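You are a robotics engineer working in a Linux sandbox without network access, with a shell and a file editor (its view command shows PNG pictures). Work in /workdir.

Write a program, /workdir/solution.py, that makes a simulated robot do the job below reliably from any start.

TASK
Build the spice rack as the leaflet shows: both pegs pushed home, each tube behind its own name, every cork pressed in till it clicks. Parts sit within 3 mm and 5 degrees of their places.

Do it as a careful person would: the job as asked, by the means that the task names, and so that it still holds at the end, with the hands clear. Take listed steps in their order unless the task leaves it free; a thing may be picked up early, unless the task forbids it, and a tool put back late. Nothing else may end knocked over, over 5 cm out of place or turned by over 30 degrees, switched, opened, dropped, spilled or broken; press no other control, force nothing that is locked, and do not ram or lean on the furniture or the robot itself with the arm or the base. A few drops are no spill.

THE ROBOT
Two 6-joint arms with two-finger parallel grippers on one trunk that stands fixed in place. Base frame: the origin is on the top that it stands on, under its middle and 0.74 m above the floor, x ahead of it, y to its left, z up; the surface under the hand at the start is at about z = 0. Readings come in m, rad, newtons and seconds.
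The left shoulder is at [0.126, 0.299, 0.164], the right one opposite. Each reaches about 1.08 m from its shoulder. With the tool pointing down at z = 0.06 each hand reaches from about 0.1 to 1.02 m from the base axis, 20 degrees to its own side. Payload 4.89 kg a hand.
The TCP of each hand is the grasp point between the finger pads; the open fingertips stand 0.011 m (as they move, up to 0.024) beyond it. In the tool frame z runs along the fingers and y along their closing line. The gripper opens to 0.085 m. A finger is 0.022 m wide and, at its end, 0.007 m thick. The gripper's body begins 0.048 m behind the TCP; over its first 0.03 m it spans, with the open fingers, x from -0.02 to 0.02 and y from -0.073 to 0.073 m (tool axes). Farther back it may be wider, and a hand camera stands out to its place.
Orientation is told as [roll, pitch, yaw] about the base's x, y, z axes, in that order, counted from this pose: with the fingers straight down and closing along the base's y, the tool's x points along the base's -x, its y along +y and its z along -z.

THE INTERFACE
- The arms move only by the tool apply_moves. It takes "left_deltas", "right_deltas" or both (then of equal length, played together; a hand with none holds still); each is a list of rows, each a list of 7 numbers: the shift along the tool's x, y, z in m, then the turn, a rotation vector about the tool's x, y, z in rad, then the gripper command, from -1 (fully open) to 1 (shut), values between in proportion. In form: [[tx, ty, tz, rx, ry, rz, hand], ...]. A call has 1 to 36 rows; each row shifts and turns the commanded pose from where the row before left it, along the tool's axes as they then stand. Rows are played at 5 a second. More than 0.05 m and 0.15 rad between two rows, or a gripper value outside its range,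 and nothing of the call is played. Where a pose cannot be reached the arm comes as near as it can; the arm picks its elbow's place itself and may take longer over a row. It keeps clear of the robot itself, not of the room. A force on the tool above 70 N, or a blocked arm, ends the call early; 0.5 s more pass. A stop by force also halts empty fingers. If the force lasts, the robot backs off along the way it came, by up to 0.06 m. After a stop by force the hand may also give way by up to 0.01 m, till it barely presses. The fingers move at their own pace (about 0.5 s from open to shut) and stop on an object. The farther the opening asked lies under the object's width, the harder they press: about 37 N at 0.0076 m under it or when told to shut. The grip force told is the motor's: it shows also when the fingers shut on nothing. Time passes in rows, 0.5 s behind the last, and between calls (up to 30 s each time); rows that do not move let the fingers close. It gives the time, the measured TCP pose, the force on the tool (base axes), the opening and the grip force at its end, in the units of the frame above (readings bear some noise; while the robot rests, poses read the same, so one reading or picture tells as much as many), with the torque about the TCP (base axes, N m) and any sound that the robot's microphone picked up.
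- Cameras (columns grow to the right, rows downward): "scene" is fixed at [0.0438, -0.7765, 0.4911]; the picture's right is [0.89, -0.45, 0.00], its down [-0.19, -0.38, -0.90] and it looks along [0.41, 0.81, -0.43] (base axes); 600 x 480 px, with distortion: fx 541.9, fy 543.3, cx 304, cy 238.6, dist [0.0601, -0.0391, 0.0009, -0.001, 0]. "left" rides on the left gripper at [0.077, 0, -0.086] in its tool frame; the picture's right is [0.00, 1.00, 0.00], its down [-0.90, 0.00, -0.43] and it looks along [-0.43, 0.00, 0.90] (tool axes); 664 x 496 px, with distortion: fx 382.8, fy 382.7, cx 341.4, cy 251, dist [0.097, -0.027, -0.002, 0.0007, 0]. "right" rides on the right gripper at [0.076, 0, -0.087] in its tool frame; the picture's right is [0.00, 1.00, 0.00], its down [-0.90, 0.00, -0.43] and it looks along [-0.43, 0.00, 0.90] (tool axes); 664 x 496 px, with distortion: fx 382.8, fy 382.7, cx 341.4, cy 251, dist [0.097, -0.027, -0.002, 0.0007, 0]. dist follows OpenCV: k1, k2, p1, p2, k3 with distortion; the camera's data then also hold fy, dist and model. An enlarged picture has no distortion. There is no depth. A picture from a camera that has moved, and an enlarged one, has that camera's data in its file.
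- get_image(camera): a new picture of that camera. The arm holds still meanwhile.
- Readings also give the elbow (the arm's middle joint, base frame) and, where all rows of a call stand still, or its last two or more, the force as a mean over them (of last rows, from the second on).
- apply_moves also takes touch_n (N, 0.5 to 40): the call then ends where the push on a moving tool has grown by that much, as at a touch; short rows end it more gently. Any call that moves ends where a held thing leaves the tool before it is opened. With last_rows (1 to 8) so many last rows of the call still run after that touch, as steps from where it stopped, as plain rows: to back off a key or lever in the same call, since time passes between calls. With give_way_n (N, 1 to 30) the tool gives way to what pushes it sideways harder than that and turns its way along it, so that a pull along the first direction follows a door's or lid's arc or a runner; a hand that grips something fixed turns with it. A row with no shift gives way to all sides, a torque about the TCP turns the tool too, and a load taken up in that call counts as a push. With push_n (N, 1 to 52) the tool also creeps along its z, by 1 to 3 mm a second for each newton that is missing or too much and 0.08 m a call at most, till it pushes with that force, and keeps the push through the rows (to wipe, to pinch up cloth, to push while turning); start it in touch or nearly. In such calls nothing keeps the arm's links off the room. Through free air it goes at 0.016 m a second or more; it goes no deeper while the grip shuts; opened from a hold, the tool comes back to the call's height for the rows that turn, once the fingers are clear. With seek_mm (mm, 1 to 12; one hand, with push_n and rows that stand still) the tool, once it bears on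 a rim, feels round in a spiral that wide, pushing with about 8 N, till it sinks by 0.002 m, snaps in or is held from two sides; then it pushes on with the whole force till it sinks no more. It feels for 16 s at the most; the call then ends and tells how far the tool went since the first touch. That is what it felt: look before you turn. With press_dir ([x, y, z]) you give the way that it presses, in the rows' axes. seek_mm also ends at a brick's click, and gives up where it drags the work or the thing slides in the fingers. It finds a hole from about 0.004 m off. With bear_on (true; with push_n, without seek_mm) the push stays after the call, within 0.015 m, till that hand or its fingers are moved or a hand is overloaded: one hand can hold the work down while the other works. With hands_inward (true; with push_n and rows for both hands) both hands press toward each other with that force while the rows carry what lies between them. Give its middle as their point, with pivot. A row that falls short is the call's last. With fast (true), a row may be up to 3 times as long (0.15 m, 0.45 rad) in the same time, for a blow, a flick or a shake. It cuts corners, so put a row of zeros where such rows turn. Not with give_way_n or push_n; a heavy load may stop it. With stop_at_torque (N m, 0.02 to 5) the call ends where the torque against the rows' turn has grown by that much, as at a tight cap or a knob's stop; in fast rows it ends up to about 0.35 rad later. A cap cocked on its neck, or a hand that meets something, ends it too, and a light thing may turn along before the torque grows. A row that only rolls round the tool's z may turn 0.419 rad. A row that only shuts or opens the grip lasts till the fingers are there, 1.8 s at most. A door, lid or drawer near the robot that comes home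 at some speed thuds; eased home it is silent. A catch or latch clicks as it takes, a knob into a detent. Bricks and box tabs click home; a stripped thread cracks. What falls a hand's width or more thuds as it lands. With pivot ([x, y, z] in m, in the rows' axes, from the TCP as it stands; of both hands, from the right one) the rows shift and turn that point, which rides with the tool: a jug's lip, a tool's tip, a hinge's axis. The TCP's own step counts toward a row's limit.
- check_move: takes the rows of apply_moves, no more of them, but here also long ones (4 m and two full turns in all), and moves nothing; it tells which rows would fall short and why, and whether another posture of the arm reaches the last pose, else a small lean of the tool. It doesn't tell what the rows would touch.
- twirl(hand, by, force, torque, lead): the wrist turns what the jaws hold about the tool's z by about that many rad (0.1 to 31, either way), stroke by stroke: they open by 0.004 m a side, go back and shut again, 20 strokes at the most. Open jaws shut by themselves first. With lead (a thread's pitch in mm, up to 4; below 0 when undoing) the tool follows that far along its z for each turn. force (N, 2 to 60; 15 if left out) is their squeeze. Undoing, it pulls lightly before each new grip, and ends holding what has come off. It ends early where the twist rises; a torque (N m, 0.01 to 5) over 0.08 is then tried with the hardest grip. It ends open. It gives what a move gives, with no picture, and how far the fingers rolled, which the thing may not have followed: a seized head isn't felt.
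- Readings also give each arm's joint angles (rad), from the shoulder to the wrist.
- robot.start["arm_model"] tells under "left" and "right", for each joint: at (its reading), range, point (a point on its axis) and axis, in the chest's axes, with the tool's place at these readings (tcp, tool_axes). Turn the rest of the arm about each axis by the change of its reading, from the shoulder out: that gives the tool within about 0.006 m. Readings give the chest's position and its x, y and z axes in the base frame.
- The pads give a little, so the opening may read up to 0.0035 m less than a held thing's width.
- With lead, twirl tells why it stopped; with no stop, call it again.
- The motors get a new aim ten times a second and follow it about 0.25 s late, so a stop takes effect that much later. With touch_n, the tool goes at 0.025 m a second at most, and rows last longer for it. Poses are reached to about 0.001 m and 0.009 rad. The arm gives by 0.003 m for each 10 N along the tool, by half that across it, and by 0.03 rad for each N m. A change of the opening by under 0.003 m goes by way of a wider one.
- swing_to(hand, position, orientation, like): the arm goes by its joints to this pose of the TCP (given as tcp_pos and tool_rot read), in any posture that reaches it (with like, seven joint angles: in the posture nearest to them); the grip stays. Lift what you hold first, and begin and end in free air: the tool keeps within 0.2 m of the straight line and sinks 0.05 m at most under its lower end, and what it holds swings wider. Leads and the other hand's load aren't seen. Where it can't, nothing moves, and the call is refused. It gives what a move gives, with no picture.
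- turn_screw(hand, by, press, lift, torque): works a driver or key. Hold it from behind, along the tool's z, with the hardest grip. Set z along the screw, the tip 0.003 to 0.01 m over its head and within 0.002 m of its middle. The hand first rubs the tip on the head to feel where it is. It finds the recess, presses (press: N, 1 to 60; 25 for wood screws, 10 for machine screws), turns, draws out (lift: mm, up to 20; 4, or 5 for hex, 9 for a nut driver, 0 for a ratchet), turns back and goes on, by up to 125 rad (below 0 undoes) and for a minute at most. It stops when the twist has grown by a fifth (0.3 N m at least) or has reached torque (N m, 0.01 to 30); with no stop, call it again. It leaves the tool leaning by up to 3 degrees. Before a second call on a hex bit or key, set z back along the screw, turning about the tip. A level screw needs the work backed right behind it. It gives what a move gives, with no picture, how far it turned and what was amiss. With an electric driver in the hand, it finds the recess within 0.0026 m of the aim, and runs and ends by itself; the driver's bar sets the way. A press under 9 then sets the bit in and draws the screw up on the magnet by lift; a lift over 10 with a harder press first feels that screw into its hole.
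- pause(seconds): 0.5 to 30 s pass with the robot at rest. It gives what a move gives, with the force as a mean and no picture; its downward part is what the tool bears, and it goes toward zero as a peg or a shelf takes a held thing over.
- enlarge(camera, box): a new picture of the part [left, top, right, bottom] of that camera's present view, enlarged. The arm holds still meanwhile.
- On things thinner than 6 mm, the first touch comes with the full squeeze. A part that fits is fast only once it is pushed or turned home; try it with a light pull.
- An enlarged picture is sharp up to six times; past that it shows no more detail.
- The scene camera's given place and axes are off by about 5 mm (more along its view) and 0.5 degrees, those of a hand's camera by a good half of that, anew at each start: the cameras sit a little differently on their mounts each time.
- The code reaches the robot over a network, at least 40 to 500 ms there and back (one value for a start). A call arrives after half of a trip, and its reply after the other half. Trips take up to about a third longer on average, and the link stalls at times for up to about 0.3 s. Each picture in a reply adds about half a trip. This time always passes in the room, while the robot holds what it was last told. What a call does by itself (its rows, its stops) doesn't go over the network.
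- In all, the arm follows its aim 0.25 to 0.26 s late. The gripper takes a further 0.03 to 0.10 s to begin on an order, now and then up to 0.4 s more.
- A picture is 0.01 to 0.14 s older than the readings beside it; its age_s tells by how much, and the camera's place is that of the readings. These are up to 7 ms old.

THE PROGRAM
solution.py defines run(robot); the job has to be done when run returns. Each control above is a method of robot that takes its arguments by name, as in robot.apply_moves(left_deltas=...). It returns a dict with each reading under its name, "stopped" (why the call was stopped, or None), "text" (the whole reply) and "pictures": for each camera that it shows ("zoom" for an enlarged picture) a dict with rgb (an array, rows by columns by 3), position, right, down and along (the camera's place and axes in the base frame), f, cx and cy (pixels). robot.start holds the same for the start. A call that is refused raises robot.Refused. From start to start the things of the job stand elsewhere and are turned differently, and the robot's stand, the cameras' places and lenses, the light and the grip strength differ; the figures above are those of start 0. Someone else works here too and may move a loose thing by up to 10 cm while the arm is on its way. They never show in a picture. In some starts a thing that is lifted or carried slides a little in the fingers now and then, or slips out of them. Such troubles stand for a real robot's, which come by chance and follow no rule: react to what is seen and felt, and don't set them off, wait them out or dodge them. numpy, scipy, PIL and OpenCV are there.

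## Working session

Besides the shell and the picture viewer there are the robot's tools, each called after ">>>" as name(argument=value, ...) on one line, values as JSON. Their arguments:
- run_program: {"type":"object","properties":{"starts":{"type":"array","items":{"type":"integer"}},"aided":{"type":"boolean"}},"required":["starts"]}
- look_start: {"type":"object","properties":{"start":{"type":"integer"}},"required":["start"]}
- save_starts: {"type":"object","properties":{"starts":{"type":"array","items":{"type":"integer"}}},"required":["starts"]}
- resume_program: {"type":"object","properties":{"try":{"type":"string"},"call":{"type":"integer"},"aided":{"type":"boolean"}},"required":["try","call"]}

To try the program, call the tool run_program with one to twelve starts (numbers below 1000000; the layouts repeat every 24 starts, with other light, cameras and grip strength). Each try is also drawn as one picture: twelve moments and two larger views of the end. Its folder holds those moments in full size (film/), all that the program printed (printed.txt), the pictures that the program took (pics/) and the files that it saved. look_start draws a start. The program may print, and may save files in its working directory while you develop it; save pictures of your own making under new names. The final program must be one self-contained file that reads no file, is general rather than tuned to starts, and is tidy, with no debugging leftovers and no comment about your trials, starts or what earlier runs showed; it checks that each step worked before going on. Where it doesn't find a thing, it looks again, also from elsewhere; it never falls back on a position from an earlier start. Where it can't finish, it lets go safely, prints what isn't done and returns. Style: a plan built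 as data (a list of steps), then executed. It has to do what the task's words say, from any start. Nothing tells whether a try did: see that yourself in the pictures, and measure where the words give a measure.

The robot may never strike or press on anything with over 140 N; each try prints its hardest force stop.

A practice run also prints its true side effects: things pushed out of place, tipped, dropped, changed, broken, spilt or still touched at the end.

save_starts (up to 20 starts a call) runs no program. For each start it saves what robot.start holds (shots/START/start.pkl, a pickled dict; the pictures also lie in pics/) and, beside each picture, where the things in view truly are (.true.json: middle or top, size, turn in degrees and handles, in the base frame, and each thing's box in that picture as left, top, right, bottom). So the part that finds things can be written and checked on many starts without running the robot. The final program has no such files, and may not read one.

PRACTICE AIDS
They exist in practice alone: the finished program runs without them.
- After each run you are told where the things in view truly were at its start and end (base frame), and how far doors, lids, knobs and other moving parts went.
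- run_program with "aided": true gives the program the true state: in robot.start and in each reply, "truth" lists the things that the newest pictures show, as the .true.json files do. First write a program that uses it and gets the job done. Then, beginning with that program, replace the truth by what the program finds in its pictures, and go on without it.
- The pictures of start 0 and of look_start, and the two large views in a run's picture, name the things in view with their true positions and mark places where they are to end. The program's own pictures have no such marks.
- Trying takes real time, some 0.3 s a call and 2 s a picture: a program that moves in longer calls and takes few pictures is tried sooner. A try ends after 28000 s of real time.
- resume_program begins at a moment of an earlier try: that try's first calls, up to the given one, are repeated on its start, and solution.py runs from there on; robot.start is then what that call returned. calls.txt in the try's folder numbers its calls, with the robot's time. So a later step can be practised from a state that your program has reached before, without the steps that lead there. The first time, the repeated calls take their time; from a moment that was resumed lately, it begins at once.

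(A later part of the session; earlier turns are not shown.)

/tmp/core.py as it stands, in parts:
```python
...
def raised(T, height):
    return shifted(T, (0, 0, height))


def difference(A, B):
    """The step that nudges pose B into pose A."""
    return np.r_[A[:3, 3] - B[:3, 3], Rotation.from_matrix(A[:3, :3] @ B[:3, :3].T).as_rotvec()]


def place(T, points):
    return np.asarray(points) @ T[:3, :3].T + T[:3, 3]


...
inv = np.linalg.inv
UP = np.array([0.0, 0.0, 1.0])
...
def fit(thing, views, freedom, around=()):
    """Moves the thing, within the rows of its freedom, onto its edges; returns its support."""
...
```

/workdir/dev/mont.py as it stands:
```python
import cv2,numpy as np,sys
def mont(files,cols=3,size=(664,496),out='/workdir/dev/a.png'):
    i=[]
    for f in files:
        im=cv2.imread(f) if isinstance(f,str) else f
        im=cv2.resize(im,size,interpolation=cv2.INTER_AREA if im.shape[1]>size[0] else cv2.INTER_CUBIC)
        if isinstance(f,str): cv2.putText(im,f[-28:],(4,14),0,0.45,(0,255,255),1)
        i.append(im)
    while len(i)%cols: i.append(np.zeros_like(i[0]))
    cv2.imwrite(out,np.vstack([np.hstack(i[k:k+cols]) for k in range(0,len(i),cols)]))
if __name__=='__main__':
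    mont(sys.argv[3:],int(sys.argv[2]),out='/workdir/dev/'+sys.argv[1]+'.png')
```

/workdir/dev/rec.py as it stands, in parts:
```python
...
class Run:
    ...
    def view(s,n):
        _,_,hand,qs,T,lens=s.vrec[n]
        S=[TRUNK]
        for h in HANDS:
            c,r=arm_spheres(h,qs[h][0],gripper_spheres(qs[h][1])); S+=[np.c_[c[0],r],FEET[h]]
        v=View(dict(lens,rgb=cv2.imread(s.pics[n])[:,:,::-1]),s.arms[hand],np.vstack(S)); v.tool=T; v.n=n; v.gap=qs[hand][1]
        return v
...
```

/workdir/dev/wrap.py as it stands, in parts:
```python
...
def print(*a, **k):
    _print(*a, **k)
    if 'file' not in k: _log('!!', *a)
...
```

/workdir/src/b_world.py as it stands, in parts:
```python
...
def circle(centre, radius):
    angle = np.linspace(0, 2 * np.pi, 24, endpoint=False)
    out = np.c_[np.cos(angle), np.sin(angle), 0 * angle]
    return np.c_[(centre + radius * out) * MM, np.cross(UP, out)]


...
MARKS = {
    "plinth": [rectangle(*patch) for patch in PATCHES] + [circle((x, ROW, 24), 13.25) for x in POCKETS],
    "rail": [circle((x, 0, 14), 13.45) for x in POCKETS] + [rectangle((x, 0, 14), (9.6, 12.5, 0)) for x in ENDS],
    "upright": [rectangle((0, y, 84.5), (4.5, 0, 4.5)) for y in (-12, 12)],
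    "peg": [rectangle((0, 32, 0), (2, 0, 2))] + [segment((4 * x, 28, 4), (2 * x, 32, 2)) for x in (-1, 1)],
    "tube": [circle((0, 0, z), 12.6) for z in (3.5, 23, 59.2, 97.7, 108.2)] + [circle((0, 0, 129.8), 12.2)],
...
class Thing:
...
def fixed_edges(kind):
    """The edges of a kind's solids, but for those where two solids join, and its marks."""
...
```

View /workdir/dev/a.png

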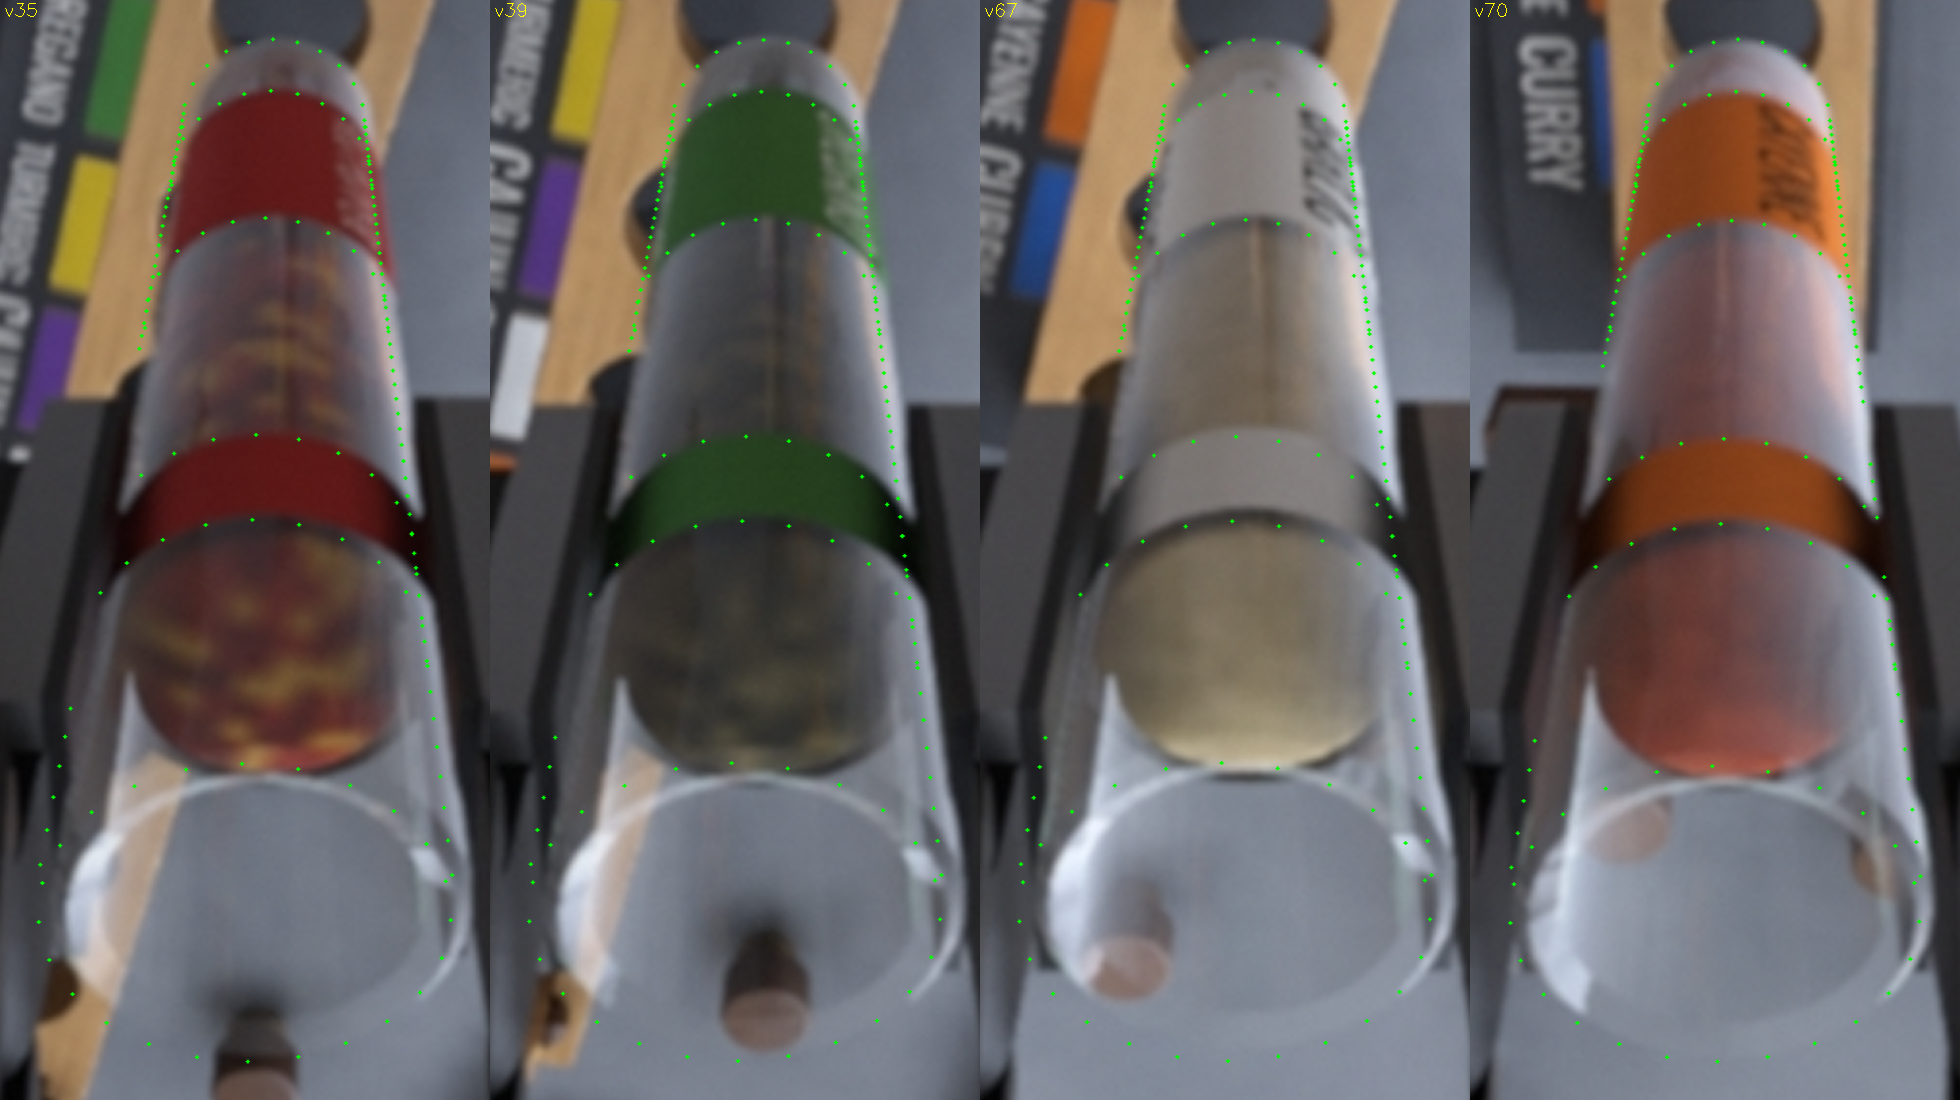

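```bash
cd /workdir; cat > /tmp/v8.py <<'E'
import sys; sys.path.insert(0,'/workdir/dev')
from rec import *
for name in ('018_start0','018_start1','018_start2'):
    r=Run(name); seen=set(); last=None
    for f in r.fits:
        kind=f[2]
        if f[1]=='measure_hold' and f[5][0] not in seen and kind in sys.argv[1:]:
            n=f[5][0]; seen.add(n); v=r.view(n); tool=v.tool
            if n-1 not in seen: H=inv(tool)@f[3]
            T=tool@H; others=[Thing(k,t) for k,t in f[8]]
            x,y,z=tool[:3,:3].T; lever=T[:3,3]-place(tool,(0,0,0.015))
            rot=lambda a,k:k*np.r_[np.cross(a,lever),a]; lin=lambda a,k:np.r_[k*a,0,0,0]
            firm=np.array([lin(x,.003),lin(y,.0015),rot(x,.015),rot(y,.02),rot(z,.015)])
            slid=np.vstack([lin(UP,.004),firm])
            out=[]
            for fr,sl in ((firm,0),(slid,0),(slid,0.008)):
                t=Thing(kind,raised(T,-sl)); s=fit(t,[v],fr,others); d=difference(inv(tool)@t.T,H); g=place(inv(H),(0,0,0.015)); d[:3]=place(inv(tool)@t.T,g)-(0,0,.015)
                out.append(f'{s:.2f} '+''.join(f'{a*1e3:5.1f}' for a in d[:3])+''.join(f'{a*1e3:4.0f}' for a in d[3:]))
            print(name[-1],v.arm.hand[0],kind[:4].ljust(4),f'v{n:3d}',' | '.join(out))
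E
python3 /tmp/v8.py tube upright rail peg cork
```

```text
0 l upri v 17 0.79   0.3  0.6  0.0  -1   2   2 | 0.80   0.2  0.6  0.2  -1   4   2 | 0.68   0.6  0.6  1.0  -1 -16   0
0 r upri v 20 0.79   0.3 -0.3  0.0  -1   6   1 | 0.80   0.6 -0.3 -0.5  -1   1   1 | 0.67   0.9 -0.3  1.0  -1 -22   2
0 r rail v 23 0.78   0.4 -0.2  0.0  -1   0   3 | 0.79   0.2 -0.3  0.4  -1  -1   3 | 0.78  -0.2 -0.1  1.0  -0  -7   5
0 r peg  v 26 0.68  -1.2  1.1  0.0   9   4  -3 | 0.68  -1.1  1.1  0.1   9   5  -4 | 0.72  -1.5  1.0  0.8   9 -14  -3
0 r peg  v 30 0.71  -0.3  0.4  0.0  -2   3   6 | 0.74  -1.2  0.4  0.9   0   7   4 | 0.74  -1.2  0.5  1.0   1  10   3
0 l tube v 34 0.77  -0.4  1.2  0.0   3  -3   0 | 0.75  -1.6  0.9  1.9   1   4   0 | 0.73  -3.5  0.7  5.1  -1  16   0
0 l tube v 37 0.76  -0.8 -0.6  0.0   3  -7   0 | 0.77  -0.5 -0.7 -0.3   1 -10   0 | 0.76  -0.8 -0.6 -0.0   3  -7   0
0 l tube v 40 0.72  -0.0  1.7  0.0   4  -9   0 | 0.73  -0.5  1.7  0.7   5  -6  -0 | 0.72  -3.6  1.2  5.8  -1  16   0
0 l tube v 41 0.74  -0.1  0.9  0.0   5  -7   0 | 0.74  -0.3  0.9  0.2   4  -4  -0 | 0.72  -1.8  0.6  3.0   1   6  -0
0 l tube v 58 0.74  -0.0 -0.8  0.0  -2  -7   0 | 0.75  -0.1 -0.7 -0.0  -1  -6   0 | 0.69  -2.2 -0.5  3.5  -4   4   0
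0 l tube v 61 0.66  -0.6 -0.7  0.0   5  -1  -0 | 0.69  -0.2 -0.8 -0.2   3  -6  -0 | 0.67  -1.1 -0.6  1.2   4  -1  -0
0 l tube v 64 0.77  -0.6 -0.6  0.0  -4  -5   0 | 0.76  -0.2 -0.7 -0.6  -5  -8   0 | 0.77  -1.1 -0.5  0.9  -4  -3   0
0 l tube v 71 0.74  -0.5 -0.3  0.0   1  -2   0 | 0.74  -0.8 -0.2  0.4   1  -1   0 | 0.72  -3.6  0.0  5.2  -4  12  -0
0 l cork v 74 0.59  -0.8 -0.1  0.0  -2  -3  -0 | 0.57   0.5 -0.0 -1.8  -3  -6   0 | 0.57  -1.0 -0.4  0.8  -2  -8  -0
0 l cork v 78 0.57  -0.4 -0.3  0.0  -4 -13  -0 | 0.57  -0.2 -0.3 -0.3  -4 -10  -0 | 0.56  -0.3 -0.3 -0.3  -4 -11  -0
0 l cork v 82 0.60   0.0 -0.4  0.0   0 -16  -0 | 0.61   0.4 -0.4 -0.5  -0 -16  -0 | 0.60   0.3 -0.4 -0.3  -2 -16  -0
0 l cork v 86 0.60   0.4 -0.4  0.0   1 -12  -0 | 0.61   0.8 -0.5 -0.6   1 -11  -0 | 0.62   0.3 -0.3 -0.2   1  -3   0
0 l cork v 90 0.60   0.1 -0.4  0.0   1 -18  -0 | 0.58   0.9 -0.4 -1.2   1 -19  -0 | 0.56   0.5 -0.4 -0.7  -0 -10  -0
0 l cork v 94 0.64  -0.9 -0.9  0.0  -1  -0   0 | 0.64  -0.8 -0.9 -0.2  -1  -0   0 | 0.64  -0.8 -0.9 -0.1  -1  -5   0
0 l cork v 98 0.60   1.4 -0.9  0.0  -1  -9  -0 | 0.58   2.1 -0.8 -1.0  -1  -9  -0 | 0.60   0.5 -1.3  0.9  -0  -8  -0
1 l upri v 17 0.78  -1.7  0.5  0.0  -2   2   2 | 0.78  -1.8  0.5  0.2  -2   4   1 | 0.67  -1.4  0.5  1.7  -2 -24   1
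1 r upri v 20 0.81   0.6  0.2  0.0   2  -1  -1 | 0.81   0.6  0.2 -0.0   2  -0  -1 | 0.81   0.5  0.3  0.3   2  -0  -2
1 r rail v 23 0.85  -0.5  0.6  0.0   1  -1  -4 | 0.85  -0.6  0.6  0.2   1  -2  -4 | 0.85  -0.6  0.6  0.2   2  -2  -4
1 r peg  v 26 0.67   0.2 -0.3  0.0   7 -16  -9 | 0.70  -1.3 -0.4  1.5   4  11  -7 | 0.71  -1.2 -0.4  1.7   9 -17  -5
1 r peg  v 30 0.70  -0.0 -0.3  0.0   5  -8  -6 | 0.68  -1.0 -0.3  0.2   4  12  -6 | 0.71  -1.4 -0.3  1.9   6 -13  -6
1 r peg  v 31 0.70  -0.1 -0.7  0.0   3 -16  -5 | 0.68   0.7 -0.6 -1.3   2  -6  -8 | 0.68  -1.8 -0.7  1.8   7 -13  -5
1 l tube v 35 0.75   0.7  1.7  0.0  -1  -6  -0 | 0.74   1.2  1.7 -1.1  -1  -7   0 | 0.74   0.2  1.7  1.3  -1  -6  -0
1 l tube v 36 0.75   0.6  1.6  0.0  -2  -4   0 | 0.75   1.0  1.5 -0.7  -2  -6   0 | 0.74  -0.2  1.7  1.7  -1  -2  -0
1 l tube v 39 0.75   0.5  1.7  0.0   2  -5  -0 | 0.75   0.6  1.7 -0.3   2  -6  -0 | 0.75  -0.2  1.8  1.4  -1  -4  -0
1 l tube v 59 0.72   1.3  1.5  0.0   7  -7   0 | 0.72   1.1  1.4  0.2   6  -6   0 | 0.73   0.7  1.4  1.1   5  -5  -0
1 l tube v 60 0.71   1.0  1.5  0.0   3  -7   0 | 0.71   1.0  1.5  0.0   3  -6   0 | 0.72   0.7  1.4  0.7   2  -6  -0
1 l tube v 63 0.75   0.7  1.5  0.0   5  -3   0 | 0.76   1.0  1.5 -0.5   5  -6   0 | 0.74   0.1  1.5  1.2   5  -2  -0
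1 l tube v 67 0.69   0.8  1.9  0.0   3  -5  -0 | 0.70   1.3  1.8 -0.6   3  -9  -0 | 0.70   1.0  1.9  0.2   1  -8  -0
1 l tube v 70 0.73   0.9  1.5  0.0   4  -5  -0 | 0.73   0.8  1.4  0.4   3  -4  -0 | 0.73   0.7  1.4  0.5   3  -5  -0
1 l tube v 71 0.71   1.1  1.6  0.0   1  -8   0 | 0.71   0.8  1.6  0.5   1  -6  -0 | 0.71   0.7  1.5  0.8   0  -7  -0
1 l tube v 75 0.76   0.4  1.7  0.0   3  -4  -0 | 0.76   0.9  1.6 -0.8   3  -6  -0 | 0.76   0.6  1.6  0.1   2  -8  -0
1 l cork v 78 0.67  -2.6  1.8  0.0   1  22  -0 | 0.69  -1.5  1.7 -0.6  -2   4  -0 | 0.61  -2.8  0.7  1.0  -6  -8  -0
1 r cork v 85 0.61  -0.7  0.3  0.0  -0 -17  -0 | 0.61   0.0  0.3 -0.9   1 -18   0 | 0.64  -0.2  0.3 -0.6  -2 -26  -0
1 r cork v 88 0.60  -1.1  0.3  0.0   3 -20  -0 | 0.65  -0.4  0.4 -0.9   5 -26  -0 | 0.65  -0.6  0.4 -0.7   3 -28  -0
1 r cork v 92 0.65  -1.0  0.2  0.0   2 -22  -0 | 0.65  -0.1  0.3 -1.4   2 -29   0 | 0.65  -0.1  0.3 -1.3   1 -30   0
1 l cork v 96 0.66  -1.5  1.6  0.0  -7  14   0 | 0.64  -2.0  1.5  0.6  -8  16   0 | 0.57  -3.0  0.6  2.2  -4   6   0
1 l cork v100 0.67  -2.7  1.2  0.0  -9  24   0 | 0.70  -1.7  1.4 -1.2  -9  18   0 | 0.47  -3.6  2.0  2.8   5 -16  -0
1 l cork v104 0.12  -0.9  0.1  0.0  -2   3   1 | 0.12  -2.3 -0.6 -0.3  -3  -1   2 | 0.08   1.0 -0.8  5.6   4   0  -2
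2 l upri v 17 0.84   0.2  1.4  0.0   7   0  -4 | 0.85  -0.0  1.4  0.4   7   4  -4 | 0.71   0.6  1.4  1.1   7 -20  -4
2 l upri v 20 0.83  -1.5  1.6  0.0   3  -1  -2 | 0.83  -1.8  1.6  0.4   3   2  -2 | 0.72  -1.2  1.6  1.6   3 -25  -3
2 l rail v 23 0.77  -0.0  0.4  0.0   2  -0  -4 | 0.77   0.1  0.4 -0.3   2  -1  -4 | 0.76  -0.3  0.4  0.3   2  -7  -7
2 l peg  v 26 0.64  -0.4 -1.3  0.0   5 -10   1 | 0.69  -1.4 -1.2  1.7   5 -11  -0 | 0.71  -1.6 -1.2  2.0   6 -15   0
2 l peg  v 30 0.69  -0.9 -1.0  0.0   3   1  -5 | 0.73  -1.3 -1.0  1.2   3   6  -5 | 0.73  -1.3 -1.0  1.2   2   5  -4
2 l tube v 34 0.56  -0.6  1.0  0.0   1  -0   0 | 0.74   0.4  1.0  6.8   3  -2  -0 | 0.76  -0.3  1.0  8.8   3  -5  -0
2 l tube v 37 0.80  -0.4  0.9  0.0   8  -5  -0 | 0.80  -0.3  0.9 -0.2   7  -6   0 | 0.71  -2.8  0.7  3.9   3   8  -0
2 l tube v 40 0.79  -0.2  0.5  0.0  -0  -5  -0 | 0.79  -0.0  0.5 -0.2  -1  -6  -0 | 0.79  -0.4  0.7  0.4   3  -3   0
2 l tube v 60 0.81  -0.3  1.1  0.0  -3  -5  -0 | 0.81  -0.3  1.1 -0.1  -3  -5  -0 | 0.81  -0.3  1.1  0.0  -3  -5  -0
2 l tube v 63 0.78  -0.9  1.1  0.0  -0  -4   0 | 0.78  -0.7  1.1 -0.4  -1  -6  -0 | 0.78  -0.8  1.1 -0.0  -0  -5  -0
2 l tube v 83 0.76  -0.7  0.7  0.0  -1  -6  -0 | 0.76  -0.6  0.7 -0.2  -1  -7   0 | 0.73  -1.4  0.8  1.2   0  -2   0
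2 l tube v 86 0.77  -1.0  0.8  0.0   3   4  -0 | 0.80  -0.4  0.7 -0.0   3  -6  -0 | 0.73  -2.7  1.1  3.6   2   5  -0
2 l cork v 89 0.58  -0.8  1.6  0.0  -3 -12  -0 | 0.62   0.2  1.5 -1.3  -5 -14  -0 | 0.63   0.1  1.5 -1.2  -7 -16  -0
2 l cork v 93 0.59  -0.2  1.4  0.0  -1  -9  -0 | 0.55   0.4  1.4 -0.8  -2  -6   0 | 0.56   0.2  1.4 -0.6  -1  -9  -0
2 l cork v 97 0.57  -0.3  1.5  0.0  -1 -17  -0 | 0.54   0.5  1.4 -1.1   1 -13  -0 | 0.55   0.4  1.4 -1.0   1 -16  -0
2 r cork v101 0.55   0.3  0.5  0.0   0  -3  -0 | 0.55   0.1  0.5  0.2   1  -2  -0 | 0.55  -0.1  0.5  0.5  -0  -0  -0
2 r cork v105 0.61  -0.5  0.5  0.0  -1  -1   0 | 0.61  -0.2  0.5 -0.4   2   0   0 | 0.60  -0.2  0.5 -0.3   0   1   0
2 r cork v109 0.61   0.2  0.6  0.0  -3  -1  -0 | 0.61   0.3  0.6 -0.2  -2  -0  -0 | 0.61   0.1  0.6  0.1  -2  -0  -0
2 l cork v113 0.62  -0.7  1.0  0.0   5 -12  -1 | 0.63  -0.9  1.1  0.3   5 -18  -1 | 0.63  -1.0  1.1  0.4   6 -19  -1
```

```bash
cd /workdir; cat > /tmp/v10.py <<'E'
import sys; sys.path.insert(0,'/workdir/dev')
from rec import *
data={'tube':[],'cork':[]}
for name in ('018_start0','018_start1','018_start2'):
    r=Run(name); seen=set()
    for f in r.fits:
        kind=f[2]
        if f[1]=='measure_hold' and f[5][0] not in seen and kind in data:
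            n=f[5][0]; seen.add(n)
            if n-1 in seen or (name[-1],n) in (('2',34),('1',104)): continue
            data[kind].append((r.view(n),f[3],[Thing(k,t) for k,t in f[8]]))
def test(kind,rings):
    MARKS[kind]=[circle((0,0,z),r) for z,r in rings]; fixed_edges.cache_clear(); R=[]
    for v,T,others in data[kind]:
        tool=v.tool; x,y,z=tool[:3,:3].T; lever=T[:3,3]-place(tool,(0,0,0.015))
        rot=lambda a,k:k*np.r_[np.cross(a,lever),a]; lin=lambda a,k:np.r_[k*a,0,0,0]
        firm=np.array([lin(x,.003),lin(y,.0025),rot(x,.01),rot(y,.015),rot(z,.01)])
        t=Thing(kind,T); s=fit(t,[v],firm,others); d=difference(inv(tool)@t.T,inv(tool)@T)
        t2=Thing(kind,T); s2=fit(t2,[v],np.vstack([lin(UP,.004),firm]),others); d2=difference(inv(tool)@t2.T,inv(tool)@T)
        R.append((s,d[0]*1e3,d[4]*1e3,s2-s,d2[2]*1e3))
    R=np.array(R); print(rings[-3:],'mean',R.mean(0),'sd',R.std(0))
base=[(z,12.6) for z in (3.5,23,59.2,97.7,108.2)]
for top in ([(129.8,12.2)],[(129.8,11.8)],[(129.5,11.5)],[]): test('tube',base+top)
test('tube',[(3.5,12.4),(23,12.6),(59.2,12.6),(97.7,12.6),(108.2,12.6),(129.8,11.8)])
test('tube',[(3.5,12.4),(23,12.6),(59.2,12.6),(97.7,12.6),(107.7,12.6),(129.8,11.8)])
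for rings in ([(0,8),(12,12.85),(24.8,12.7)],[(0,8),(12,12.85),(24.5,12.4)],[(0,8),(12,12.6),(24.8,12.7)],[(12,12.85),(24.8,12.7)],[(0,7.6),(12,12.85),(24.8,12.7)],[(0,8),(12,12.85),(24.3,12.8)]): test('cork',rings)
E
python3 /tmp/v10.py
```

```text
[(97.7, 12.6), (108.2, 12.6), (129.8, 12.2)] mean [ 0.76 -0.52 -5.14 -0.   -0.24] sd [0.03 0.65 1.82 0.01 0.55]
[(97.7, 12.6), (108.2, 12.6), (129.8, 11.8)] mean [ 0.77 -0.36 -1.52  0.   -0.79] sd [0.04 0.6  1.87 0.01 0.53]
[(97.7, 12.6), (108.2, 12.6), (129.5, 11.5)] mean [ 0.76 -0.32 -0.46  0.01 -1.29] sd [0.04 0.62 1.65 0.01 0.39]
[(59.2, 12.6), (97.7, 12.6), (108.2, 12.6)] mean [ 0.82 -0.51 -4.76 -0.   -0.54] sd [0.04 0.63 1.03 0.01 1.34]
[(97.7, 12.6), (108.2, 12.6), (129.8, 11.8)] mean [ 0.77 -0.23 -0.05  0.   -0.72] sd [0.04 0.6  1.93 0.01 0.52]
[(97.7, 12.6), (107.7, 12.6), (129.8, 11.8)] mean [ 0.77 -0.17  1.33  0.   -0.72] sd [0.04 0.62 1.36 0.01 0.53]
[(0, 8), (12, 12.85), (24.8, 12.7)] mean [ 0.6  -0.67 -4.58  0.   -0.58] sd [0.04 0.76 6.78 0.02 0.72]
[(0, 8), (12, 12.85), (24.5, 12.4)] mean [ 0.59 -1.01 -0.91  0.01 -2.09] sd [0.04 0.8  7.06 0.04 0.56]
[(0, 8), (12, 12.6), (24.8, 12.7)] mean [ 0.58 -0.58 -5.38 -0.   -0.94] sd [0.03 0.8  7.34 0.03 0.76]
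[(12, 12.85), (24.8, 12.7)] mean [ 0.59 -0.41  0.44  0.   -1.28] sd [0.05 0.81 5.74 0.03 0.65]
[(0, 7.6), (12, 12.85), (24.8, 12.7)] mean [ 0.6  -0.49 -1.61  0.   -0.96] sd [0.04 0.73 6.84 0.02 0.61]
[(0, 8), (12, 12.85), (24.3, 12.8)] mean [ 0.61 -0.84 -3.97 -0.   -1.3 ] sd [0.03 0.76 8.03 0.03 0.66]
```

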